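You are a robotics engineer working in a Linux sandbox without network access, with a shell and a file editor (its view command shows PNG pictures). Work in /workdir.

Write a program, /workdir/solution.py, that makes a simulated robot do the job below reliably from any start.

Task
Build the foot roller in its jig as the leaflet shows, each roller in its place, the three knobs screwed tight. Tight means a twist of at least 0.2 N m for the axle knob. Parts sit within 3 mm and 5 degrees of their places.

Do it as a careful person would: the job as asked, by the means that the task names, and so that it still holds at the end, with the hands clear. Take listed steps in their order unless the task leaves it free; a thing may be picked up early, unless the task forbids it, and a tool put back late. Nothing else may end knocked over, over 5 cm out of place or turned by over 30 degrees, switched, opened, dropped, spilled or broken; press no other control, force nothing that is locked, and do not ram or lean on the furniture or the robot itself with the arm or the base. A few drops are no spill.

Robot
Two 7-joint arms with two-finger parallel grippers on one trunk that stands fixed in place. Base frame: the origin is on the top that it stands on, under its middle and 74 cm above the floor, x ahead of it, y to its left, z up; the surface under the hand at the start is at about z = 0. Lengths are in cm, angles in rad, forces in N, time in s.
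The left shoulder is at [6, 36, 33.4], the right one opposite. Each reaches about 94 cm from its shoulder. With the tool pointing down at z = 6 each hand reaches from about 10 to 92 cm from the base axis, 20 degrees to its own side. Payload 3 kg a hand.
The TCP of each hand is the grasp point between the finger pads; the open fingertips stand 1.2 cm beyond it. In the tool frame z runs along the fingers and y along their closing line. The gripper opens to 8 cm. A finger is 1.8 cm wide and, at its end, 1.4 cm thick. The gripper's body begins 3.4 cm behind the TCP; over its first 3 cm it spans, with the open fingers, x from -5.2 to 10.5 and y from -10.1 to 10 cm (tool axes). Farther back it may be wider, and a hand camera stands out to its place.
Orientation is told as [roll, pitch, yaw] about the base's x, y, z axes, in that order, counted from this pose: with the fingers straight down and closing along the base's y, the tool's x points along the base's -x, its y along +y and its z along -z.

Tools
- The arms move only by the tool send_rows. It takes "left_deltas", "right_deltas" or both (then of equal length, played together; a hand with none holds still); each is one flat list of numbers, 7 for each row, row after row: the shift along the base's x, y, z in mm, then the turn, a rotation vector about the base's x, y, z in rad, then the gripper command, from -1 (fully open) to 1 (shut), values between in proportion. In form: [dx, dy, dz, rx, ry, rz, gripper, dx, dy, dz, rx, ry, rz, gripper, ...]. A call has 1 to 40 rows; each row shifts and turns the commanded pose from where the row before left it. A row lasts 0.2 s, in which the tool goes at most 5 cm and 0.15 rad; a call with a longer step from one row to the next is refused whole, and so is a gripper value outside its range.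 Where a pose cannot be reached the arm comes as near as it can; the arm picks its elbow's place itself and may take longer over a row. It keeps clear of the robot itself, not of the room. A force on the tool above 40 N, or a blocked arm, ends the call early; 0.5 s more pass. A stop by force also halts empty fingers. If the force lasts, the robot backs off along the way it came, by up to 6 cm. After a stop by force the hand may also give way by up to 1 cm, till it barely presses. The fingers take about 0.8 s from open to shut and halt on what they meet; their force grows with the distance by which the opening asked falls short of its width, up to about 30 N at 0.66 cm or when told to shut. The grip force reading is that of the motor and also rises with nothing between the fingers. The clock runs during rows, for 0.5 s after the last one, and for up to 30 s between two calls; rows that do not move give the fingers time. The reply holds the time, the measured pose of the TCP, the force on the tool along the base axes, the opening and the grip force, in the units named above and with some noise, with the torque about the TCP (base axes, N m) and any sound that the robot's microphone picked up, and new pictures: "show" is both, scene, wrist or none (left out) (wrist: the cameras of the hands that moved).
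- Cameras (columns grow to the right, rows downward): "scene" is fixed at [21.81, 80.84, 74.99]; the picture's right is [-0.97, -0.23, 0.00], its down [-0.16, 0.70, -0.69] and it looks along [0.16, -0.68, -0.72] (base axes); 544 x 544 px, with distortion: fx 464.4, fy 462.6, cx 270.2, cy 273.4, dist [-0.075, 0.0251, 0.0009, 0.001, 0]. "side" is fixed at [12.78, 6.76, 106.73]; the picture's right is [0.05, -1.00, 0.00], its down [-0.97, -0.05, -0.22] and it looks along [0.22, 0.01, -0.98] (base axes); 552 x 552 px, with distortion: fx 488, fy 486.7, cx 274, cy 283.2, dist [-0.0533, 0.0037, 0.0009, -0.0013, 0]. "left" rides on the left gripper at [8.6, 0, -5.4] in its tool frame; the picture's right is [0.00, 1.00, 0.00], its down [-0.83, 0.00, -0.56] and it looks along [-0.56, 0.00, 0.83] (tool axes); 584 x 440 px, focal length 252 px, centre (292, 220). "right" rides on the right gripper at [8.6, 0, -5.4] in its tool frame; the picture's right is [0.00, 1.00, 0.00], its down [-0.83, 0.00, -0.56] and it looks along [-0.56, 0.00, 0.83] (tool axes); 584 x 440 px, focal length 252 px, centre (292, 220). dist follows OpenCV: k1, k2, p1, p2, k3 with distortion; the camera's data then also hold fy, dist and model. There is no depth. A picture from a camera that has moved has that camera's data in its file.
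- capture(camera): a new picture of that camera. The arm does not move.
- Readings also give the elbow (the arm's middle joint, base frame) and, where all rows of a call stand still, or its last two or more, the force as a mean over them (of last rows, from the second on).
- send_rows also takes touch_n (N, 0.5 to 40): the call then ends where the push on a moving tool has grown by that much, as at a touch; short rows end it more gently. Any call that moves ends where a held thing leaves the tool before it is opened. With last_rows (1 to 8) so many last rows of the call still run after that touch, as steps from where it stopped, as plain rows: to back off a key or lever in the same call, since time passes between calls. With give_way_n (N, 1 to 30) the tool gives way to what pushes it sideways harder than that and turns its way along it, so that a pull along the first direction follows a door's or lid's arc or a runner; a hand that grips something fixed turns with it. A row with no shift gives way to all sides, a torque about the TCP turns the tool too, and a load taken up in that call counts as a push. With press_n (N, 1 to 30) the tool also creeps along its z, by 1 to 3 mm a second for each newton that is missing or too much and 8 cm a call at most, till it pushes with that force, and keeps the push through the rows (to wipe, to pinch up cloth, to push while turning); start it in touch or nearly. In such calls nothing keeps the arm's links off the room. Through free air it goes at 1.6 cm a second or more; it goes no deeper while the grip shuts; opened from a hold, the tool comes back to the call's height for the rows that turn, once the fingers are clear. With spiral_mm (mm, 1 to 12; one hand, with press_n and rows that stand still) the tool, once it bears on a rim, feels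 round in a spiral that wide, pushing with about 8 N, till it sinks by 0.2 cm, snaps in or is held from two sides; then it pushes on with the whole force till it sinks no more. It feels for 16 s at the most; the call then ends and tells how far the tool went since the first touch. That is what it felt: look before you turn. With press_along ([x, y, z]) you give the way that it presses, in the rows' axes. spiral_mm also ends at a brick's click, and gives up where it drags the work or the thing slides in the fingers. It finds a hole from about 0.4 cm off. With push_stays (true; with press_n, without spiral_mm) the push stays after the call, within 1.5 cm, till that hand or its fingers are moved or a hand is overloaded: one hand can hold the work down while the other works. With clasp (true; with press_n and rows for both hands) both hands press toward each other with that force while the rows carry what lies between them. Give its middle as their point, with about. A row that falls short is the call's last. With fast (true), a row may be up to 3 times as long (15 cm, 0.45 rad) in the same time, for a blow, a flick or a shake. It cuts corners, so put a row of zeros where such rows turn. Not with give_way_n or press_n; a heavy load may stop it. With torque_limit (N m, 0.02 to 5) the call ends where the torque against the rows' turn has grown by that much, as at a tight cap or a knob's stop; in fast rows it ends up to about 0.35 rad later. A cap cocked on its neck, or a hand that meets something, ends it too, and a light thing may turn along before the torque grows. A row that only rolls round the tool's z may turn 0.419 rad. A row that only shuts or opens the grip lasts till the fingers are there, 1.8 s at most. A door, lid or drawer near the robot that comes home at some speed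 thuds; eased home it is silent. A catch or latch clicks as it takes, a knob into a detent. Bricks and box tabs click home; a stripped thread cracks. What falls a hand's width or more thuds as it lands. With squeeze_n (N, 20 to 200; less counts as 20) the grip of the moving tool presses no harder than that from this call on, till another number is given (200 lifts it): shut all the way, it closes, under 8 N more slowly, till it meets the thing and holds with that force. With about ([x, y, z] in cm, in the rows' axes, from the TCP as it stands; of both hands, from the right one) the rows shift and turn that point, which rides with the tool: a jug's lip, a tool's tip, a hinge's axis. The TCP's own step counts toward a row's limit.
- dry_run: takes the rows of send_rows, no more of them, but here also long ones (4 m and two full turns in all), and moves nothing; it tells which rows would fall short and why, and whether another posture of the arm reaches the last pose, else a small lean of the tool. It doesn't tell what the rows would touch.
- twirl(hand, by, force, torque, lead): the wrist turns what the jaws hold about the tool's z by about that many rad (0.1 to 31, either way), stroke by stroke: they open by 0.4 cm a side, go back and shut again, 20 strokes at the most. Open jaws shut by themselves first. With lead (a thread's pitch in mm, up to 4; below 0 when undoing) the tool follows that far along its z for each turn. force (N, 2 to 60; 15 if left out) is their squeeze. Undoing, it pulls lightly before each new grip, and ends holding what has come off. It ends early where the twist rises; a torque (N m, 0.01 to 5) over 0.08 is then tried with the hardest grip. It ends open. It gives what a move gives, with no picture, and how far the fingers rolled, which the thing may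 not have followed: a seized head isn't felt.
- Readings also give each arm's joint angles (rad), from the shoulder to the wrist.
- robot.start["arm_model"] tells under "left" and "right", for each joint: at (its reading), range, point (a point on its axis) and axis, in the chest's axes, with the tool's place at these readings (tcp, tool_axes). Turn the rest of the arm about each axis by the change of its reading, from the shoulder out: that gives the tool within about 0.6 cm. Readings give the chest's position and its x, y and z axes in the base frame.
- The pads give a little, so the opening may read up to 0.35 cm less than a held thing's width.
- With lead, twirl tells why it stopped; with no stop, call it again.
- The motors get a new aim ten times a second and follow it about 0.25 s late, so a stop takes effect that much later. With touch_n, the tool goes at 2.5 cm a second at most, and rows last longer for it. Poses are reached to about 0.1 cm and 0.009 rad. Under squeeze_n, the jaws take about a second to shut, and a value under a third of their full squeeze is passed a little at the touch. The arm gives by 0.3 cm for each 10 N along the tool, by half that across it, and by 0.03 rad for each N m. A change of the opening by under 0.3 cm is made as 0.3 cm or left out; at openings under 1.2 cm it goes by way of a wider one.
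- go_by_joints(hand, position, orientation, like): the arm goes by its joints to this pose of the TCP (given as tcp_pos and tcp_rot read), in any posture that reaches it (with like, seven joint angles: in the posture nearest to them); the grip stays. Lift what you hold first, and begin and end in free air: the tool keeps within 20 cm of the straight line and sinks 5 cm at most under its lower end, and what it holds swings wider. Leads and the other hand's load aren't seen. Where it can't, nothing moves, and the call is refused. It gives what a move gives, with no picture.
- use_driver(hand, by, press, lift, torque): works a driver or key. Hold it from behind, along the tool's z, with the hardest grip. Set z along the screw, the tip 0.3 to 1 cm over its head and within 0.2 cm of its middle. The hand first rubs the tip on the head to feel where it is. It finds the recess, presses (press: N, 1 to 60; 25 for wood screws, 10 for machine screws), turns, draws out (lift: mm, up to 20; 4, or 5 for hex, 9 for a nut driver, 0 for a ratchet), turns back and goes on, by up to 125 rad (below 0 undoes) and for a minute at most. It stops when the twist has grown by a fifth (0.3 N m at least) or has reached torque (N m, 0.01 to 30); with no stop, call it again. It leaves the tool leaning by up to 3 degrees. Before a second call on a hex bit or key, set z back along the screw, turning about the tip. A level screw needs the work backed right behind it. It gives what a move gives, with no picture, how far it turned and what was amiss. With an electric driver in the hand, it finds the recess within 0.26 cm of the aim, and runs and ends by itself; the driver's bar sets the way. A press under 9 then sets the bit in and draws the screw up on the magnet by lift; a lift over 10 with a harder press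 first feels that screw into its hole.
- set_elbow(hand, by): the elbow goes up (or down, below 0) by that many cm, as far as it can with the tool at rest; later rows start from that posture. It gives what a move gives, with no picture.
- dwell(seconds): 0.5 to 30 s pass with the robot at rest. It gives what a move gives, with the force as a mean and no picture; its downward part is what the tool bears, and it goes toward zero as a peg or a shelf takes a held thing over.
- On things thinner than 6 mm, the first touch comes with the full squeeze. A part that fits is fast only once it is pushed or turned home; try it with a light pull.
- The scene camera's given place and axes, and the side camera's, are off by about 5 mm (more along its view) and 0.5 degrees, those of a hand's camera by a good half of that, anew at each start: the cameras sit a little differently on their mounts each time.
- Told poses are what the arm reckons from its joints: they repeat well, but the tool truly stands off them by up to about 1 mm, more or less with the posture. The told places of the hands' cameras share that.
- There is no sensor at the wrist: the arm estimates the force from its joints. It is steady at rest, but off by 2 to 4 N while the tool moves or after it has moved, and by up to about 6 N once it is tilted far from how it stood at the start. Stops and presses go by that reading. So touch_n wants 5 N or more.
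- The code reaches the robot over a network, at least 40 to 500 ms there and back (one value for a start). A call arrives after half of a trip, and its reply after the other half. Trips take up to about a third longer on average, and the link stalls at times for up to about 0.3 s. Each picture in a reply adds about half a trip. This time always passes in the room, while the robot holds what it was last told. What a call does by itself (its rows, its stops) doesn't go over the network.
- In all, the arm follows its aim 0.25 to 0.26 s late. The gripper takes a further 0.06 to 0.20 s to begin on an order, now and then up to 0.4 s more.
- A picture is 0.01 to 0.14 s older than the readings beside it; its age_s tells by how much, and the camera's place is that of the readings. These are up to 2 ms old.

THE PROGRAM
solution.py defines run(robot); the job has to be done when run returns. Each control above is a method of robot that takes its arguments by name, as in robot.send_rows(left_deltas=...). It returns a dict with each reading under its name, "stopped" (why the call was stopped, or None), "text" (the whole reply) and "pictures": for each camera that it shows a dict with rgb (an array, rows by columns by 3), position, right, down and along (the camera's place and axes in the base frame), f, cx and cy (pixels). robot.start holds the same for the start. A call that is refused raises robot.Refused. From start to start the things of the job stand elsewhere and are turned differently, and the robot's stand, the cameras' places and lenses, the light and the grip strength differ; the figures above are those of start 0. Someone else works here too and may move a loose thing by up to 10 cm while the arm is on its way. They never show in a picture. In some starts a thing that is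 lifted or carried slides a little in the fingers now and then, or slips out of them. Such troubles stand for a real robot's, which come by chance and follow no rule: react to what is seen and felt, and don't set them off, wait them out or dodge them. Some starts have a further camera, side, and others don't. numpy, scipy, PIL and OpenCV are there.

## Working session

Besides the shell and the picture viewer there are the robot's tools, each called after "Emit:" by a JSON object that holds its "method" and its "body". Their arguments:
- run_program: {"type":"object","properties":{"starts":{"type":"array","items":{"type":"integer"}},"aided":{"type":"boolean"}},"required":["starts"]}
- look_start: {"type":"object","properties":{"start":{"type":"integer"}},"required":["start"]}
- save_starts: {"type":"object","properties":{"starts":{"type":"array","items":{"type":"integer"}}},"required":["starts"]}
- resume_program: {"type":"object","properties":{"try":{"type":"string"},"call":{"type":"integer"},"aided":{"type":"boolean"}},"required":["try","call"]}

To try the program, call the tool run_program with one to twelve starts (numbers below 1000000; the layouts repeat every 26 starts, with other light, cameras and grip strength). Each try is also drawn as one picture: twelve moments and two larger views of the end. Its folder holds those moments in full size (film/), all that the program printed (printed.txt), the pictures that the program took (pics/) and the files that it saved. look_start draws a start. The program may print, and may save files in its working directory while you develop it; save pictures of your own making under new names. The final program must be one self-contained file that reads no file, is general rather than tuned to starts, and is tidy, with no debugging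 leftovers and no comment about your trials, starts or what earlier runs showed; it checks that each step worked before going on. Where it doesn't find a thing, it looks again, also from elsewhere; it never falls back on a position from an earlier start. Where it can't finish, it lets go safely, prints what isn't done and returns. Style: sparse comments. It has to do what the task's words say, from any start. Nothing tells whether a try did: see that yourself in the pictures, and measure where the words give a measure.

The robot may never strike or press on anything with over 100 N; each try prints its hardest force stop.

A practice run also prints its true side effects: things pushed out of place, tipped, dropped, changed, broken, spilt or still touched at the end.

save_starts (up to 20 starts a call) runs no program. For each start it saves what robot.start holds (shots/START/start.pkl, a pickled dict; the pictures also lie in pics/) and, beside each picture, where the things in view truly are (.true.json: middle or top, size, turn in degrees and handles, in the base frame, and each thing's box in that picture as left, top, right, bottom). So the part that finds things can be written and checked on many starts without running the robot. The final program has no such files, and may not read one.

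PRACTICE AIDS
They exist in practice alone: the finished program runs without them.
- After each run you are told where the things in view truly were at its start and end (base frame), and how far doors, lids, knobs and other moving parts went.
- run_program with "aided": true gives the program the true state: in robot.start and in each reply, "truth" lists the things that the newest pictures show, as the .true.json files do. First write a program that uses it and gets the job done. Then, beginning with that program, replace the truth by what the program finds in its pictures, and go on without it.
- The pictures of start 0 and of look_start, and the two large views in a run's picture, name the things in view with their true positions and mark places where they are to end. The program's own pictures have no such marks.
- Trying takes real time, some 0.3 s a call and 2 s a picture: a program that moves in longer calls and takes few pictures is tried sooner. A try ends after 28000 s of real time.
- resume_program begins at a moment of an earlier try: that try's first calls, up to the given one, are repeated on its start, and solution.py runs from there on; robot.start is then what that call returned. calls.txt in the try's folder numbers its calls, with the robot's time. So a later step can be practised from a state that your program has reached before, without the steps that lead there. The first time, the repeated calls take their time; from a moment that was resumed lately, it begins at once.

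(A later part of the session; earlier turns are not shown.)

```bash
cd /workdir && cat src/g_hand.py
```

```text
# How each part is taken: the TCP's height over its foot, the opening, and the widths that mean it is held.
Grip = namedtuple("Grip", "height opening least most")
GRIPS = {"axle board": Grip(12.4, 3.5, 0.55, 1.3), "side board": Grip(1.45, 6.5, 4.8, 5.45),
         "knob": Grip(1.5, 4.5, 2.15, 3.0), **{kind: Grip(2.7, 5.9, 3.8, 4.7) for kind in ROLLERS}}


class Hold(namedtuple("Hold", "thing place axes")):
    """A part in the fingers, with its foot's place and its axes in the tool's frame."""

    def balls(self):
        hull = self.thing.balls()
        return np.c_[self.place + hull[:, :3] @ self.axes.T, hull[:, 3]]

    def tool_pose(self, place, yaw):
        """Where the tool has to be for the part to stand upright at a place."""
        axes = turn(UP * yaw) @ self.axes.T
        return place - axes @ self.place, axes


def fit_hold(view, place, axes, hold):
    """How a board sits in the fingers, by its outline."""
    def moved(values):
        swing = turn(values[3:])
        return Hold(hold.thing, swing @ hold.place + values[:3], swing @ hold.axes)

    def model(values):
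        trial = moved(values)
        return place + (trial.place + SOLIDS[hold.thing.kind] @ trial.axes.T) @ axes.T

    doubt = [0.1, 0.02, 0.5, 0.01, 0.01, 0.1] if hold.thing.kind == "axle board" else [0.5, 0.02, 0.3, 0.003, 0.05, 0.003]
    values, support = fit_outline([view], model, np.zeros(6), doubt, (1.2, 0.6, 0.3), "board")
    return moved(values) if support > 0.3 else hold


class Hand:
    """One arm: its readings, the pose last asked of it, and its moves."""

    def __init__(self, robot, name, room):
        self.robot, self.name = robot, name
        self.arm = Arm(robot.start, name)
        self.planner = Planner(self.arm, room)
        self.other = self.hold = self.way = self.jig = None
        self.mount = np.zeros(6)
        self.opening = 8.0
        self.read(robot.start)
        self.aim = self.place, self.axes

    def pair(self, other):
        self.other = other
        self.planner.other_foot = np.vstack([other.arm.hull[other.arm.link == 0], [[*other.arm.shoulder, 6.8]]])

    def read(self, reply):
        self.place = np.array(reply[self.name + "_tcp_pos"])
        self.axes = Rotation.from_euler("xyz", reply[self.name + "_tcp_rot"]).as_matrix() @ DOWN_POSE
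        self.q = np.array(reply[self.name + "_joint angles"])
        self.gap = reply[self.name + "_finger_gap"]
        self.moment = np.array(reply[self.name + "_moment"])
        return reply

    def check_hold(self):
        if self.hold and self.gap < GRIPS[self.hold.thing.kind].least:
            lost, self.hold = self.hold, None
            raise Slipped(lost.thing.kind, self.place + self.axes @ lost.place)

    def held_place(self):
        return self.place + self.axes @ self.hold.place

    def tool_balls(self, loaded=True):
        load = [self.hold.balls()] if self.hold and loaded else []
        return np.vstack([HAND_BALLS, finger_balls(max(self.gap, self.opening)), *load])

    def hull(self, q=None, loaded=True):
        centres, radii, _ = self.arm.balls(self.q if q is None else q, self.tool_balls(loaded))
        return np.c_[centres.reshape(-1, 3), np.tile(radii, len(centres))]

    def order(self):
        return 1 - self.opening / 4

    def rows(self, shift=np.zeros(3), twist=np.zeros(3), count=1, **options):
        row = [*(10 * shift / count), *(twist / count), self.order()]
        return self.read(self.robot.send_rows(**{self.name + "_deltas": [float(v) for v in row] * count}, **options))

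    def line(self, place, axes=None, step=3.0, **options):
        """Goes straight to a pose; False if something stopped it on the way."""
        start, axes = self.aim[0], self.aim[1] if axes is None else axes
        shift, twist = place - start, turn_between(self.aim[1], axes)
        count = int(np.clip(np.ceil(max(np.linalg.norm(shift) / step, np.linalg.norm(twist) / 0.1)), 1, 40))
        stopped = self.rows(shift, twist, count, **options)["stopped"]
        miss = np.linalg.norm(self.place - place)
        if stopped:
            part = np.clip((self.place - start) @ shift / max(shift @ shift, 1e-6), 0, 1)
            self.aim = start + part * shift, turn(part * twist) @ self.aim[1]
        elif miss > 0.2 or np.linalg.norm(turn_between(self.axes, axes)) > 0.03:
            self.aim = self.place, self.axes
        else:
            self.aim = np.array(place), axes
        self.check_hold()
        return not stopped and miss < 0.6

    def shift(self, by, twist=np.zeros(3), **options):
        return self.line(self.aim[0] + by, turn(twist) @ self.aim[1], **options)

    def touch_down(self, height, step):
        """Lowers the held part's foot to a height, or until it rests on something; gives the height it came to."""
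        for force in (6, 9):
            if self.shift(UP * (height - self.held_place()[2]), step=step, touch_n=force):
                break
        return self.held_place()[2]

    def twirl(self):
        reply = self.read(self.robot.twirl(hand=self.name, by=14, force=15, torque=0.35, lead=1.0))
        self.aim, self.opening = (self.place, self.axes), self.gap
        return reply

    def grip(self, opening):
        self.opening = opening
        self.rows()

    def let_go(self):
        hold, self.hold = self.hold, None
        self.grip(GRIPS[hold.thing.kind].opening)

    def enter(self, way):
        """Goes to where a straight way in begins, and makes sure that the robot would go in and out again."""
        self.travel(way.postures[-1], way.postures)
        self.way = way
        rows = [float(v) for sign in (1, -1) for v in [*(sign * (way.place - way.hover)), 0, 0, 0, self.order()] * 10]
        if "would fall short" in self.robot.dry_run(**{self.name + "_deltas": rows})["text"]:
            raise Trouble(f"the {self.name} hand would come too near the robot")

    def leave(self):
        """Goes back out of the straight way that it is on."""
        if self.way:
            _, axes, hover, postures, _ = self.way
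            left = (self.aim[0] - hover) @ axes[:, 2]
            if left > 0.1:
                self.shift(-left * axes[:, 2])
            self.way = None
            if np.linalg.norm(self.place - hover) > 2.0 and not (self.line(hover, axes) or self.hop(postures[-1])):
                raise Trouble(f"the {self.name} hand can't back out")

    def hop(self, q):
        """Goes by the joints to a posture; False if the robot won't."""
        (place,), (axes,) = self.arm.forward(q)
        angles = Rotation.from_matrix(axes @ DOWN_POSE).as_euler("xyz")
        try:
            reply = self.read(self.robot.go_by_joints(hand=self.name, position=place.tolist(),
                                                      orientation=angles.tolist(), like=q.tolist()))
        except self.robot.Refused:
            return False
        arrived = not reply["stopped"] and np.linalg.norm(self.place - place) < 0.6
        self.aim = (place, axes) if arrived else (self.place, self.axes)
        self.check_hold()
        if not arrived:
            raise Trouble(f"the {self.name} arm was stopped on its way")
        return True

    def follow(self, goal):
        """Makes a straight joint move; what the robot won't do by its joints is done in short lines."""
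        for _ in range(16):
            if self.hop(goal):
                return
            (place,), (axes,) = self.arm.forward(goal)
            left = np.linalg.norm(place - self.place) / 9 + np.linalg.norm(turn_between(self.axes, axes))
            if left > 2 and self.hop((self.q + goal) / 2):
                continue
            (place,), (axes,) = self.arm.forward(self.q + (goal - self.q) / max(1.0, left))
            if not self.line(place, axes):
                break
            if left <= 1:
                return
        raise Trouble(f"the {self.name} arm can't go on")

    def stages(self, a, b):
        """Splits a joint move until each piece stays near its straight line."""
        way = self.arm.forward(np.linspace(a, b, 9))[0]
        bulge = np.linalg.norm(way - np.linspace(way[0], way[-1], 9), axis=1).max()
        if bulge < 9 and way[:, 2].min() > min(way[0, 2], way[-1, 2]) - 2.5 and np.abs(b - a).max() < 3.0:
            return [b]
        return self.stages(a, (a + b) / 2) + self.stages((a + b) / 2, b)

    def travel(self, goal, then=(), polite=False):
        """Goes to a posture through free air. The other arm makes room, also for the postures in then."""
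        self.leave()
        path = None if polite else self.planner.path(self.q, goal, self.tool_balls(), alone=True)
        if path:
            swept = [self.planner.sweep(a, b)[::3] for a, b in zip(path, path[1:])]
            self.other.avoid(self.hull(np.vstack([*swept, goal, *then])))
        self.planner.other = self.other.hull()
        path = self.planner.path(self.q, goal, self.tool_balls())
        if not path or self.planner.other_gap(np.vstack([goal, *then]), self.tool_balls()) < 0.5:
            raise Trouble(f"the {self.name} arm finds no clear way")
        for a, b in zip(path, path[1:]):
            for q in self.stages(a, b):
                self.follow(q)

    def avoid(self, balls):
        """Moves this arm out of the way of the given balls, if it is in it."""
        def gaps(q):
            centres, radii, link = self.arm.balls(q, self.tool_balls())
            lower = ball_gaps(centres[:, link == 1], radii[link == 1], balls)
            return np.minimum(ball_gaps(centres[:, link > 1], radii[link > 1], balls), 3 * lower)

        balls = balls[np.unique(np.round(balls / 2.5), axis=0, return_index=True)[1]]
        now = gaps(self.q)[0]
        if now > 7.5:
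            return
        self.planner.other = self.other.hull()
        nodes, slack = self.planner.free_nodes(self.tool_balls(), self.q[6])
        room = gaps(nodes)
        merit = (np.minimum(room, 9) + 0.2 * np.minimum(room, 20) + 0.5 * np.minimum(slack, 7)
                 - np.linalg.norm((nodes - self.q) * JOINT_WEIGHT, axis=1))
        for k in np.argsort(-merit)[:4]:
            if room[k] > now + 0.7 and self.planner.path(self.q, nodes[k], self.tool_balls()):
                return self.travel(nodes[k], polite=True)
```

```bash
cd /workdir && head -c 29000 src/h_job.py
```

```text
TILTS = (0.25, -0.3, 0.45, -0.45, 0.65, 0.85, 1.05)
JIG_VIEWS = ((0, 20), (1, 31), (1, 16), (2, 31), (2, 20), (3, 15))
CELLS = GROUND[::10, ::10].reshape(-1, 3)
TIP_Z, SHOULDER_Z = JIG[2] + AXLE_TOP, JIG[2] + AXLE_SHOULDER

# A step puts a part of this kind over that axle (-1, 0 or 1), with its foot at that height.
Step = namedtuple("Step", "kind axle height")
STEPS = [Step("axle board", 0, JIG[2]),
         *(Step(kind, axle, JIG[2] + BOARD[2] + layer * ROLLER_H)
           for layer, kinds in enumerate(LAYERS) for axle, kind in zip((-1, 0, 1), kinds)),
         Step("side board", 0, SHOULDER_Z),
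         *(Step("knob", axle, SHOULDER_Z + BOARD[2]) for axle in (-1, 0, 1))]
RELEASE_Z = TIP_Z - 5.45

# How far off its place each part may come down and still go in.
PLAY = {"axle board": 0.12, "side board": 0.08, "knob": 0.055, **dict.fromkeys(ROLLERS, 0.11)}
OFFSETS = np.stack(np.meshgrid(*[np.linspace(-0.7, 0.7, 71)] * 2, 0.0, indexing="ij"), -1)[:, :, 0]


def slot(jig, step):
    return Thing(step.kind, jig.world([step.axle * PITCH, 0, step.height]), jig.yaw)


def tilt_cost(tilt):
    return 4 + 4 * abs(tilt) if tilt else 0.0


class Job:
    def __init__(self, robot):
        self.robot = robot
        self.scene = Scene()
        self.hands = [Hand(robot, name, self.scene) for name in HANDS]
        for hand, other in (self.hands, self.hands[::-1]):
            hand.pair(other)
        self.scene.widen(self.robot_balls() + [0, 0, 0, 2])
        self.left_to_do = list(STEPS)
        self.setbacks = []
        self.roomy = []

    def robot_balls(self, loaded=True):
        return np.vstack([MAST_BALLS, *(hand.hull(loaded=loaded) for hand in self.hands)])

    def look(self, hand, at_work=False):
        """A picture from a hand. At work, the held part and the build are not masked."""
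        view = View(self.robot.capture(camera=hand.name)["pictures"][hand.name], hand.mount)
        view.cover(self.robot_balls(not at_work), self.scene.screens(not at_work))
        return view

    # Finding things

    def vantages(self, interest):
        """Postures to look from, each with its hand and the cells that it takes in; the most telling first."""
        options = []
        for hand in self.hands:
            nodes, slack = hand.planner.free_nodes(hand.tool_balls(), alone=True)
            places, axes = hand.arm.forward(nodes)
            easy = (slack > 2) & (np.abs(nodes[:, 2]) < 0.1) & (places[:, 1] * np.sign(hand.arm.shoulder[1]) > -3)
            nodes, places, axes = nodes[easy], places[easy], axes[easy]
            rays = CELLS - (places + axes @ CAMERA_PLACE)[:, None]
            right, down, along = (rays @ (axes @ CAMERA_AXES)).transpose(2, 0, 1)
            reach = np.linalg.norm(rays, axis=2)
            seen = (np.abs(right) < along) & (down > -0.75 * along) & (down < 0.25 * along) & (-rays[..., 2] > 0.62 * reach)
            worth = (seen * np.minimum(1, (55 / reach) ** 2)) @ interest / (1 + 0.15 * np.abs(nodes - hand.q).max(1))
            options += [(worth[k], hand, nodes[k], seen[k]) for k in np.argsort(-worth)[:3]]
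        return [option[1:] for option in sorted(options, key=lambda option: -option[0])]

    def look_round(self, near=None, count=14):
        """Yields new views of the table, each taken in by the scene; first of all round a given place."""
        interest = np.exp(-np.hypot((CELLS[:, 0] - 28) / 42, CELLS[:, 1] / 75) ** 6) + 0.02
        if near is not None:
            interest += 30 * np.exp(-(np.linalg.norm(CELLS[:, :2] - near[:2], axis=1) / 14) ** 2)
        for _ in range(count):
            unseen = np.where(self.scene.table[::10, ::10].ravel(), 0.3, 1.0)
            for hand, posture, cells in self.vantages(interest * unseen * (self.scene.wall_distance(CELLS) > -12)):
                try:
                    hand.travel(posture)
                except Trouble:
                    continue
                view = self.look(hand)
                self.scene.update(view)
                interest[cells] *= np.where(view.shows(CELLS[cells]), 0.15, 0.6)
                yield view
                break

    def missing(self):
        kinds = [step.kind for step in self.left_to_do]
        return {kind for kind in kinds if kinds.count(kind) > len(self.scene.loose(kind))}

    def survey(self):
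        views = [View(picture) for picture in self.robot.start["pictures"].values()]
        for view in views:
            view.cover(self.robot_balls())
            self.scene.chart(view)
        for hand in self.hands:
            hand.shift(UP * max(0.0, 37 - hand.place[2]))
        views = []
        for view in self.look_round():
            views.append(view)
            if len(views) > 1 and not self.scene.leaflet:
                self.scene.leaflet = find_leaflet(views, self.scene.table)
                for earlier in views if self.scene.leaflet else ():
                    earlier.cover(solids=self.scene.screens(False))
                    self.scene.update(earlier)
            if len(views) > 3 and self.scene.jig and not self.missing():
                break
        if not self.scene.jig:
            raise Trouble("the jig is not to be seen")
        self.scene.leaflet = fit_thing(views, self.scene.leaflet, (1.5, 0.8))[0]
        for hand in self.hands:
            self.calibrate(hand)
        if not any(hand.jig for hand in self.hands):
            self.scene.things.remove(self.scene.jig)
            self.scene.jig = None
            raise Trouble("the jig is not where it seemed to be")

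    def view_from(self, hand, place, yaw):
        """A picture with the fingers straight down at a place, or as little above it as can be; else None."""
        for extra in (0, 5, 10):
            q, good = hand.arm.inverse([place + UP * extra] * 3, tool_axes(yaw), np.array(SWIVELS[:3]))
            for posture in q[good & (hand.planner.slack(q, hand.tool_balls(), alone=True) > 0)][:1]:
                try:
                    hand.travel(posture)
                except Trouble:
                    continue
                return self.look(hand, at_work=True)
        return None

    def calibrate(self, hand):
        """Learns how the hand's camera sits, and where this arm has the jig."""
        for rise in (0, 4):
            jig = self.scene.jig
            views = [self.view_from(hand, jig.place + UP * (height + rise), jig.yaw + quarter * np.pi / 2)
                     for quarter, height in JIG_VIEWS]
            views = [view for view in views if view]
            if len(views) < 3:
                continue
            mount, jig, support = fit_mount(views, self.scene.jig)
            if support > 0.4:
                hand.mount, hand.jig = mount, jig
                self.scene.jig.place, self.scene.jig.yaw = jig.place, jig.yaw
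                for view in views[1::2]:
                    self.scene.update(view)
                return

    # Taking parts

    def grasp(self, hand, thing, tilt=0.0):
        """The best way for a hand to come at a part, or None."""
        grip, count = GRIPS[thing.kind], {"side board": 2, "axle board": 8}.get(thing.kind, 24)
        turns, shifts = (grid.ravel() for grid in np.meshgrid(
            np.arange(count) * 2 * np.pi / count, (0, -2.5, 2.5) if thing.kind == "side board" else 0))
        axes = np.array([tool_axes(thing.yaw + angle, tilt) for angle in turns])
        if thing.kind == "axle board":
            places = np.tile(thing.place + UP * (grip.height + 0.6 * bool(tilt)), (count, 1))
        else:
            height = max(grip.height, 1.2 * np.cos(tilt) + 0.9 * abs(np.sin(tilt)) + 0.25)
            places = thing.world(np.outer(shifts, [1, 0, 0]) + UP * height) - 0.5 * axes[:, :, 2] * [1, 1, 0]
        costs = tilt_cost(tilt) + np.abs(np.sin(turns)) * (thing.kind in BOARDS) + np.abs(shifts)
        for by, way in self.setbacks:
            if by is hand and thing.covers(way.place, 1.5):
                costs += 1 + 5 * (np.linalg.norm(axes - way.axes, axis=(1, 2)) < 0.7)
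        balls = np.vstack([HAND_BALLS, finger_balls(grip.opening)])
        if tilt and thing.kind != "axle board":
            load = Hold(thing, (thing.place - places[0]) @ axes[0], axes[0].T @ thing.axes).balls()
            balls = np.vstack([balls, load - [0, 0, 0, 0.6]])
        return hand.planner.approach(places, axes, balls, hand.q, [thing], costs)

    def choose(self, things, tilts=TILTS):
        """The hand, the part and the way of the easiest grasp, or None."""
        options = []
        for tilt in (0.0, *tilts):
            if any(way.cost < tilt_cost(tilt) + 1 for *_, way in options):
                break
            ways = [(hand, thing, self.grasp(hand, thing, tilt)) for thing in things for hand in self.hands if hand.jig]
            options += [option for option in ways if option[2]]
        return min(options, key=lambda option: option[2].cost, default=None)

    def locate(self, hand, thing):
        """Where exactly a part stands, seen from just over it; None if it is not there."""
        view = self.look(hand)
        found, support = fit_thing([view], thing, (0.8, 0.4))
        if support < 0.4 or not found.is_near(thing, 1.0, 0.1):
            return None
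        if thing.kind in ROLLERS:
            bore, contrast = find_hole(view, found.place + UP * (ROLLER_H - 0.1), np.eye(3), BORE_R, 0.5)
            if contrast > 0.4:
                found.place[:2] = bore[:2]
        return found

    def take(self, hand, thing, way):
        """Comes at a part, looks at it twice, grips and lifts it. False if it isn't where it was seen."""
        grip, planned = GRIPS[thing.kind], thing
        hand.leave()
        hand.grip(grip.opening)
        self.setbacks.append((hand, way))
        hand.enter(way)
        self.scene.update(self.look(hand))
        thing = next((new for new in self.scene.loose(thing.kind) if new.is_near(planned, 0.6, 0.06)), None)
        if not thing or hand.planner.slack(way.postures, hand.tool_balls(), True, [thing], alone=True).min() < -0.3:
            self.setbacks.pop()
            return False

        hand.line(way.place - 4.8 * way.axes[:, 2])
        found = self.locate(hand, planned)
        if not found:
            self.scene.things.remove(thing)
            hand.leave()
            self.scene.update(self.look(hand))
            return False
        swing = turn(UP * (found.yaw - planned.yaw))
        place, axes = found.place + swing @ (way.place - planned.place), swing @ way.axes
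        hand.line(place - 4.0 * axes[:, 2], axes)
        if not any(hand.line(place, step=1.0, touch_n=force) or np.linalg.norm(hand.place - place) < 0.3 for force in (8, 10)):
            raise Trouble(f"the fingers met something on their way to the {thing.kind} part")
        hand.grip(0.0)
        if not grip.least < hand.gap < grip.most:
            gap = hand.gap
            hand.grip(grip.opening)
            raise Trouble(f"the fingers closed to {gap} cm on the {thing.kind} part")
        if found.kind != "axle board":
            found.yaw = yaw_of(hand.axes)
        offset = (found.place - hand.place) @ hand.axes
        hand.hold = Hold(found, offset * [1, 0, 1], hand.axes.T @ found.axes)
        self.scene.things.remove(thing)
        self.setbacks.pop()
        hand.shift(UP * 1.0)
        hand.leave()
        return True

    def free_spots(self, hand, reach):
        """Places with bare table that far round them, well within the hand's reach; the best first."""
        bare = cv2.distanceTransform(self.scene.table.astype(np.uint8), cv2.DIST_L2, 5) * CELL
        spots, bare = GROUND[::5, ::5].reshape(-1, 3), bare[::5, ::5].ravel()
        along, across, _ = np.abs((spots - self.scene.jig.place) @ self.scene.jig.axes).T
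        from_build = outside(along - BOARD[0] / 2, across - BOARD[1] / 2)
        from_arms = [np.linalg.norm((spots - each.arm.shoulder)[:, :2], axis=1) for each in (hand, hand.other)]
        room = np.minimum(self.scene.distance(spots), bare + 2) - reach
        merit = (np.minimum(room, 7) + 0.3 * np.minimum(self.scene.wall_distance(spots), 25)
                 + 0.3 * np.minimum(spots[:, 0], 24) - 0.3 * np.abs(from_arms[0] - 48) - 0.05 * from_build)
        good = (room > 1.5) & (from_build > reach + 8) & (from_arms[1] > reach + 20) & (self.scene.wall_distance(spots) > 15)
        chosen = []
        for spot in spots[good][np.argsort(-merit[good])]:
            if all(np.linalg.norm(spot - other) > 5 for other in chosen):
                chosen.append(spot)
                yield spot
            if len(chosen) == 25:
                return

    def way_to(self, hand, place, yaws, without=()):
        places, axes = (np.array(part) for part in zip(*(hand.hold.tool_pose(place, yaw) for yaw in yaws)))
        return hand.planner.approach(places, axes, hand.tool_balls(), hand.q, without)

    def set_aside(self, hand):
        """Stands the held part on a free spot from which it can be taken from straight above."""
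        kind, options = hand.hold.thing.kind, []
        for spot in self.free_spots(hand, OUTLINES[kind][0] + OUTLINES[kind][2]):
            way = self.way_to(hand, spot + UP * 1.0, np.arange(12) * np.pi / 6)
            thing = way and Thing(kind, spot, np.arctan2(*(way.axes @ hand.hold.axes)[1::-1, 0]))
            again = way and self.choose([thing], ())
            if again:
                options.append((way.cost + again[2].cost, way, thing))
                if options[-1][0] < 1.5:
                    break
        if not options:
            raise Trouble(f"there is no free spot for the {kind} part")
        _, way, thing = min(options, key=lambda option: option[0])
        hand.enter(way)
        hand.line(way.place - 2.0 * way.axes[:, 2])
        hand.line(way.place, step=1.0, touch_n=6)
        hand.touch_down(-0.6, 0.3)
        thing.place, thing.blur = hand.held_place() * [1, 1, 0], 1.0
        hand.let_go()
        self.scene.things.append(thing)
        hand.leave()

    def fetch(self, kind):
        """Gives the hand that then holds a part of that kind from straight above."""
        search = None
        for _ in range(24):
            choice = self.choose(self.scene.loose(kind))
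            if not choice:
                search = search or self.look_round()
                if not next(search, None):
                    break
            elif self.take(*choice):
                hand = choice[0]
                if hand.axes[2, 2] < -0.99:
                    return hand
                self.set_aside(hand)
        raise Trouble(f"no {kind} part is in reach")

    def make_room(self):
        """Moves away the parts that could not be reached once the build stands beside them."""
        scene = self.scene
        for _ in range(4):
            near = [thing for thing in scene.loose("side board", *ROUND)
                    if scene.jig.covers(thing.place, 14) and not any(thing.is_near(old, 0.7, 0.1) for old in self.roomy)]
            things = scene.things
            scene.things = [scene.jig, *scene.loose("side board", *ROUND), *(slot(scene.jig, step) for step in STEPS)]
            self.roomy += [thing for thing in near if self.choose([thing])]
            scene.things = things
            choice = self.choose([thing for thing in near if thing not in self.roomy])
            if not choice:
                return
            if self.take(*choice):
                self.set_aside(choice[0])

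    # Building

    def hold_over(self, hand, goal, height):
        """Brings the held part upright over its place, with its foot at that height."""
        yaw = goal.yaw + np.pi * ((hand.axes @ hand.hold.axes)[:, 0] @ goal.axes[:, 0] < 0)
        hand.line(*hand.hold.tool_pose(goal.place * [1, 1, 0] + UP * height, yaw))

    def lower(self, hand, goal, height, depth, tries):
        """Lowers the held part toward a height until its foot is below depth. False if it keeps landing on a rim.

        Each touch rules out the places round it, and the next is made where the way in most likely is.
        """
        spread = np.linalg.norm(OFFSETS @ hand.axes * [1, 1.4, 0], axis=2)
        belief = np.exp(-(spread / 0.11) ** 2 / 2) + 0.03 * np.exp(-(spread / 0.3) ** 2 / 2)
        step = 0.5 if goal.kind in ROLLERS else 0.2
        for _ in range(tries):
            level = hand.touch_down(height, step)
            if level < depth:
                return True
            away = np.linalg.norm(OFFSETS - (hand.held_place() - goal.place) * [1, 1, 0], axis=2)
            play = PLAY[goal.kind]
            if goal.kind in ROLLERS and level > (TIP_Z + SHOULDER_Z) / 2:
                play = 0.26
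            elif goal.kind in ROLLERS:
                belief[away > 0.36] *= 0.05
            belief[away < play] *= 0.1
            best = OFFSETS.reshape(-1, 3)[cv2.GaussianBlur(belief, (0, 0), 30 * play).argmax()]
            hand.shift(UP * 0.35)
            hand.shift((goal.place + best - hand.aim[0] - hand.aim[1] @ hand.hold.place) * [1, 1, 0])
        return False

    def seat_board(self, hand, goal):
        for _ in range(2):
            hand.hold = fit_hold(self.look(hand, at_work=True), hand.place, hand.axes, hand.hold)
            self.hold_over(hand, goal, (FENCE_TOP if goal.kind == "axle board" else TIP_Z) + 0.7)
            if self.lower(hand, goal, goal.place[2] - 0.5, goal.place[2] + 0.4, 6):
                return hand.let_go()
            hand.shift(UP * (hand.way.hover[2] - hand.place[2]))
        raise Trouble(f"the {goal.kind} does not go into its place")

    def thread_roller(self, hand, goal):
        self.hold_over(hand, goal, TIP_Z + 1.0)
        if not self.lower(hand, goal, RELEASE_Z, RELEASE_Z + 0.5, 9):
            raise Trouble(f"the {goal.kind} roller does not go onto its axle")
        hand.let_go()

    def screw_knob(self, hand, goal):
        """Feels the top of the stud from off its middle, sets the knob in below that, and screws it down."""
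        aside = 0.35 * hand.axes[:, 1]
        self.hold_over(hand, Thing("knob", goal.place + aside, goal.yaw), TIP_Z + 1.0)
        top = hand.touch_down(TIP_Z - 0.7, 0.2)
        hand.shift(UP * 0.35)
        hand.shift(-aside)
        if abs(top - TIP_Z - 0.25) > 0.6 or not self.lower(hand, goal, top - 0.8, top - 0.16, 16):
            raise Trouble("the knob does not go onto its stud")
        hand.hold = None
        for _ in range(5):
            text = hand.twirl()["text"]
            if "rose to the torque" in text:
                return
            if hand.gap < GRIPS["knob"].least:
                raise Slipped("knob", hand.place)
            hand.line(goal.place + UP * max(hand.place[2] - goal.place[2], 1.6), hand.way.axes)
        raise Trouble("the knob does not come tight")

    def is_in_place(self, hand, goal):
        """Looks across the row: where the far half of a part's top should be, an empty place shows jig or table."""
        yaws = goal.yaw + np.array([-0.5, 0.5]) * np.pi
        for yaw in sorted(yaws, key=lambda yaw: abs(hand.q[6] - hand.arm.sense * wrap(yaw - yaw_of(hand.axes)) + 0.8)):
            toward = tool_axes(yaw)[:, 0]
            view = self.view_from(hand, goal.place * [1, 1, 0] + 4 * toward + UP * 26, yaw)
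            if view:
                length, width, rounding, height = OUTLINES[goal.kind]
                spots = [goal.place + UP * height + x * (length + 0.4 * rounding) * goal.axes[:, 0]
                         - y * (width + rounding) * toward for x in np.linspace(-0.8, 0.8, 6) for y in (0.55, 0.65, 0.75)]
                self.shares = view.share("wood" if goal.kind in BOARDS else goal.kind, np.array(spots))
                return self.shares > 0.3
        return None

    def fit(self, step):
        hand = self.fetch(step.kind)
        goal = slot(hand.jig, step)
        built = [thing for thing in self.scene.things if thing.built]
        height = {"knob": TIP_Z - 0.3, **dict.fromkeys(ROLLERS, RELEASE_Z)}.get(step.kind, step.height)
        way = self.way_to(hand, goal.place * [1, 1, 0] + UP * height, (goal.yaw, goal.yaw + np.pi), built)
        if not way:
            raise Trouble(f"the {hand.name} hand can't reach the jig")
        hand.enter(way)
        lost = None
        try:
            action = self.seat_board if step.kind in BOARDS else self.thread_roller if step.kind in ROLLERS else self.screw_knob
            action(hand, goal)
        except Slipped as slipped:
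            if step.kind == "knob":
                raise
            lost = slipped
            hand.grip(GRIPS[step.kind].opening)
        goal.built = True
        self.scene.things.append(goal)
        hand.leave()
        if self.is_in_place(hand, goal) is False:
            self.scene.things.remove(goal)
            raise lost or Slipped(step.kind, goal.place)
        self.left_to_do.remove(step)

    def recover(self, trouble):
        for hand in self.hands:
            if not hand.hold and hand.gap < 1:
                hand.grip(4.0)
            hand.leave()
            if hand.hold:
                self.set_aside(hand)
        if isinstance(trouble, Slipped):
            for _ in self.look_round(trouble.place, 6):
                if trouble.kind not in self.missing():
                    break

    def attempt(self, action, *arguments):
        """Tries an action until it works, seven times at most, and three times for the same trouble."""
        troubles = []
        while True:
            try:
                if troubles:
                    self.recover(troubles[-1])
                return action(*arguments)
            except Trouble as trouble:
                troubles.append(trouble)
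                if len(troubles) == 7 or sum(str(old) == str(trouble) for old in troubles) == 4:
                    raise
                print(f"Trying again: {trouble}.")

    def work(self):
        self.attempt(self.survey)
        while self.left_to_do:
            self.attempt(self.make_room)
            self.attempt(self.fit, self.left_to_do[0])


def run(robot):
    job = Job(robot)
    try:
        job.work()
    except Trouble as trouble:
        print(f"Not done, as {trouble}:", ", ".join(step.kind for step in job.left_to_do))
```

```bash
cd /workdir && cat dev.py ed.py lg.sh rl.py t8.py t19.py t20.py mk.sh; ls; ls runs | tail -20
```

```text
# ---- development logging
import sys,os,time,pickle,functools,traceback
np.set_printoptions(precision=2,suppress=True,linewidth=200)
class Spy:
    def __init__(s,robot):
        s.r=robot;s.start=robot.start;s.Refused=robot.Refused;s.n=0;s.t=0;s.truth=robot.start.get('truth');s.pics=[];s.job=None;s.tag='';s.shares=[];s.calls=[];s.leaf=None
    def __getattr__(s,name):
        f=getattr(s.r,name)
        def call(**k):
            s.n+=1
            try: r=f(**k)
            except s.Refused as e:
                print(f'  #{s.n} REFUSED {name} {str(e)[:40]}',np.array(k.get('position',0)),k.get('hand'));raise
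            s.t=r.get('t',s.t)
            if r.get('truth'): s.truth=r['truth']
            s.calls.append((s.n,name,s.tag,k,{a:b for a,b in r.items() if a not in('pictures','truth')},[h.aim for h in s.job.hands]))
            for t in r.get('truth') or ():
                if 'leaflet' in t['name']:
                    if s.leaf and t['centre']!=s.leaf: print(f'  #{s.n} LEAFLET MOVED',s.leaf,t['centre'])
                    s.leaf=t['centre']
            if name=='go_by_joints' and np.abs(np.array(r[k['hand']+'_joint angles'])-k['like']).max()>0.3: print(f'  #{s.n} POSTURE',np.array(r[k['hand']+'_joint angles']),np.array(k['like']))
            if name=='dry_run':
                if 'short' in r['text']: print(f'  #{s.n} DRY',r['text'][-170:])
                return r
            opts={a:b for a,b in k.items() if a in('touch_n','press_n','spiral_mm','by')}
            if name=='capture':
                h=[h for h in s.job.hands if h.name==k['camera']][0]
                s.pics.append(dict(n=s.n,tag=s.tag,hand=h.name,place=h.place,axes=h.axes,gap=h.gap,mount=h.mount,q=[x.q for x in s.job.hands],gaps=[x.gap for x in s.job.hands],hold=h.hold and (h.hold.thing.kind,h.hold.place,h.hold.axes),truth=r.get('truth'),jig=h.jig and (h.jig.place,h.jig.yaw)))
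                if h.hold and r.get('truth'):
                    c=h.held_place()+(h.axes@h.hold.axes)[:,2]*(7.53 if h.hold.thing.kind=='axle board' else OUTLINES[h.hold.thing.kind][3]/2)
                    t=min(r['truth'],key=lambda t:np.linalg.norm(np.array(t['centre'])-c))
                    print(f"  #{s.n} pic{len(s.pics)} inhand {t['name']} err(tool) {(np.array(t['centre'])-c)@h.axes} tilt {t['tilt']} yaw {t['yaw']} vs {np.degrees(np.arctan2(*(h.axes@h.hold.axes)[1::-1,0])):.1f}")
            elif r.get('stopped') or name=='twirl' or 'spiral_mm' in k:
                h=k.get('hand') or ('left' if 'left_deltas' in k else 'right')
                extra=' '.join(l for l in r['text'].split('\n') if not l.startswith(('left_','right_','t:','chest','truth')))[:260] if name=='twirl' or 'spiral_mm' in k else r['stopped'][:90]
                H=s.job.hands[HANDS.index(h)];foot=np.array(r[h+'_tcp_pos'])+(H.axes@H.hold.place if H.hold else 0)
                print(f"  #{s.n} {name} {opts} {foot} F{r[h+'_ft_force']} gap {r[h+'_finger_gap']} {extra}")
            return r
        return call
def brief(x):
    if isinstance(x,Hand): return x.name
    if isinstance(x,Thing): return f'{x.kind}@{x.place}'
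    if isinstance(x,Approach): return f'cost{x.cost:.1f} tilt{np.arccos(np.clip(-x.axes[2,2],-1,1)):.2f} yaw{yaw_of(x.axes):.1f}'
    if isinstance(x,Step): return f'{x.kind},{x.axle},{x.height:.1f}'
    if isinstance(x,np.ndarray): return str(x)
    return str(x)[:70]
def traced(name):
    f=getattr(Job,name)
    @functools.wraps(f)
    def g(self,*a,**k):
        R=self.robot;old=R.tag;R.tag=name
        if name not in QUIET: print(f'#{R.n} t{R.t:.0f} cpu{time.process_time():.0f} pic{len(R.pics)} {name}',*map(brief,a))
        try: r=f(self,*a,**k)
        finally: R.tag=old
        if name=='take' and not r: print('  take -> False')
        if name=='calibrate': print('  mount',a[0].mount[:3]*10,np.degrees(a[0].mount[3:]),a[0].jig and (a[0].jig.place,round(np.degrees(a[0].jig.yaw),2)))
        if name=='is_in_place': R.shares.append((a[1].kind[:3],round(float(self.shares),2)));r or print('  NOT IN PLACE',r,self.shares)
        if name=='survey': print('  missing',self.missing(),len(self.scene.things))
        return r
    setattr(Job,name,g)
QUIET=('view_from','make_room','is_in_place','thread_roller','seat_board','screw_knob')
for n_ in ('survey','calibrate','take','set_aside','make_room','fit','recover','view_from','is_in_place','thread_roller','seat_board','screw_knob','stand_up','stop'):
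    if hasattr(Job,n_): traced(n_)
_init=Job.__init__
def _init2(self,robot):
    robot.job=self;_init(self,robot)
Job.__init__=_init2
_travel=Hand.travel
def _travel2(self,goal,then=(),polite=False):
    try: return _travel(self,goal,then,polite)
    except Slipped: raise
    except Trouble as e:
        R=self.robot;print(f'  #{R.n} travel failed: {e}',self.q,goal)
        pickle.dump(dict(scene=R.job.scene.__dict__,name=self.name,goal=goal,then=then,hands=[dict(q=h.q,balls=h.tool_balls()) for h in R.job.hands]),open(f'fail{R.n}.pkl','wb'));raise
Hand.travel=_travel2
_run=run
def run(robot):
    sys.stdout=open('out.txt','w',1);spy=Spy(robot)
    try: _run(spy)
    except Exception: traceback.print_exc(file=sys.stdout)
    print('END',spy.n,spy.t,'cpu',time.process_time(),'low shares',[x for x in spy.shares if x[1]<0.9])
    pickle.dump(spy.calls,open('calls.pkl','wb'))
    pickle.dump((spy.pics,{k:v for k,v in robot.start.items() if k!='pictures'}),open('log.pkl','wb'))
def sub(f,a,b):
    f='/workdir/'+f;s=open(f).read();assert s.count(a)==1,(f,a,s.count(a));open(f,'w').write(s.replace(a,b))
def between(f,a,b,new):
    f='/workdir/'+f;s=open(f).read();assert s.count(a)==1,(f,a,s.count(a));i=s.index(a);j=s.index(b,i+1) if b else len(s);open(f,'w').write(s[:i]+new+s[j:])
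f=/workdir/runs/$1_start$2/out.txt
echo "== $2"; sed -e 's/stopped in row [0-9]* ([a-z]* hand): the force on the tool changed.*/touch/' -e 's/[a-z]* joints allow a turn about the tool.s z of: \[[^]]*\]//' -e 's/ cpu[0-9]*//' -e 's/ F\[[^]]*\]//' -e 's/send_rows //' $f | cut -c1-${3:-200}
from mont import *; from sol import *
np.set_printoptions(precision=2,suppress=True,linewidth=200)
def runlog(run):
    L=pickle.load(open(f'/workdir/runs/{run}/log.pkl','rb'));P,st=L[:2]
    F=sorted((f for f in glob.glob(f'/workdir/runs/{run}/pics/*.png') if not os.path.basename(f).startswith('000')),key=lambda f:int(os.path.basename(f).split('_')[0]))
    F=[f for f in F]
    assert len(F)==len(P),(run,len(F),len(P))
    for p,f in zip(P,F): p['file']=int(os.path.basename(f).split('_')[0]);p['run']=run;p['st']=st
    return P
def picture(p): return pic(p['run'],p['file'],p['hand'])
def view(p):
    v=View(picture(p),p['mount']);B=[MAST_BALLS]
    for h,q,g in zip(HANDS,p['q'],p['gaps']):
        c,r,_=Arm(p['st'],h).balls(q,np.vstack([HAND_BALLS,finger_balls(g)]));B.append(np.c_[c[0],r])
    v.cover(np.vstack(B));return v
def true_held(p):
    c=p['place']+p['axes']@(p['hold'][1]+p['hold'][2][:,2]*(7.53 if p['hold'][0]=='axle board' else OUTLINES[p['hold'][0]][3]/2))
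    t=min(p['truth'],key=lambda t:np.linalg.norm(np.array(t['centre'])-c));return (np.array(t['centre'])-c)@p['axes'],t
from dat import *
import time
from multiprocessing import Pool
class R:
    class Refused(Exception): pass
def world(i):
    r=R();r.start=load(i);J=Job(r);T=things(i);S=J.scene
    S.jig=T[0];T[0].built=True
    for t in T:
        if t.kind=='leaflet': S.leaflet=t
        else: S.things.append(t)
    f=heading(S.jig.yaw-np.pi/2)
    if f[0]<0:f=-f
    rr=np.array([f[1],-f[0],0]);S.walls=np.array([[*f[:2],f@S.jig.place+41],[*rr[:2],rr@S.jig.place+69]])
    for h in J.hands: h.jig=S.jig
    return J
def one(i):
    t0=time.time();J=world(i);S=J.scene;out=[]
    ab=S.loose('axle board')[0]
    for t in [ab]+S.loose('side board',*ROUND):
        c=J.choose([t])
        if not c or c[2].cost>9: out.append(f'{t.kind}{t.place[:2].round()}:'+(f'{c[0].name[0]} {c[2].cost:.1f} t{np.arccos(np.clip(-c[2].axes[2,2],-1,1)):.2f} h{c[2].hover[2]:.0f}' if c else 'NONE'))
        if t is ab:
            S.things.remove(ab)
            for s in STEPS: b=slot(S.jig,s);b.built=True;S.things.append(b)
    return f'{i} {time.time()-t0:.0f}s '+'; '.join(out)
if __name__=='__main__': print('\n'.join(Pool(2).map(one,range(26))))
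from rl import *
ims=[]
for run in ('016_start6','016_start12'):
    P=[p for p in runlog(run) if p['tag']=='view_from' and p['jig']and p['n']>45]
    for p in [P[k] for k in (0,1,2,5,8,10,11,13)]:
        im=picture(p)['rgb'];ims.append(cv2.resize(im[90:330,142:442,::-1],None,fx=1,fy=1))
cv2.imwrite('v/a.png',np.vstack([np.hstack(ims[k:k+4]) for k in range(0,16,4)]))
from rl import *
ims=[]
for run,ns,name in (('016_start21',(113,170),'studded'),('016_start1',(344,462),'knob')):
    for p in runlog(run):
        if ns[0]<=p['n']<=ns[1] and p['tag']!='view_from':
            T=[t for t in p['truth'] if name in t['name'] and t['tilt']>20 and t['centre'][2]<4]
            if not T: continue
            t=T[0];v=View(picture(p),p['mount']);c=v.project(np.array(t['centre']));s=3.2/v.pixel_size(np.array(t['centre']))
            if not v.inside(c): continue
            print(run,p['n'],p['place'],t)
            M=np.float32([[120/s,0,120-c[0]*120/s],[0,120/s,120-c[1]*120/s]]);ims.append(cv2.warpAffine(picture(p)['rgb'][...,::-1],M,(240,240),flags=cv2.INTER_CUBIC))
ims=ims[:15];ims+=[ims[0]*0]*(-len(ims)%5)
cv2.imwrite('v/a.png',np.vstack([np.hstack(ims[k:k+5]) for k in range(0,len(ims),5)]))
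cd /workdir && cat src/*.py > sol.py && cat sol.py dev.py > solution.py && python -c "import solution" && (python -m pyflakes sol.py 2>/dev/null; true)
__pycache__
base.py
dat.py
dev.py
e14.py
ed.py
exp1.py
exp2.py
kin0.py
lay.py
lg.sh
mk.sh
mont.py
pics
rl.py
runs
shots
sol.py
solution.py
src
src_old
start0
t1.py
t10.py
t11.py
t12.py
t13.py
t14.py
t15.py
t16.py
t17.py
t18.py
t19.py
t2.py
t20.py
t3.py
t4.py
t5.py
t6.py
t7.py
t8.py
t8b.py
t9.py
v
vis0.py
x0.npy
013_start0
013_start1
013_start16
013_start18
013_start19
013_start21
013_start3
013_start4
013_start6
013_start9
014_start0
015_start16
016_start1
016_start10
016_start12
016_start18
016_start21
016_start3
016_start6
016_start9
```

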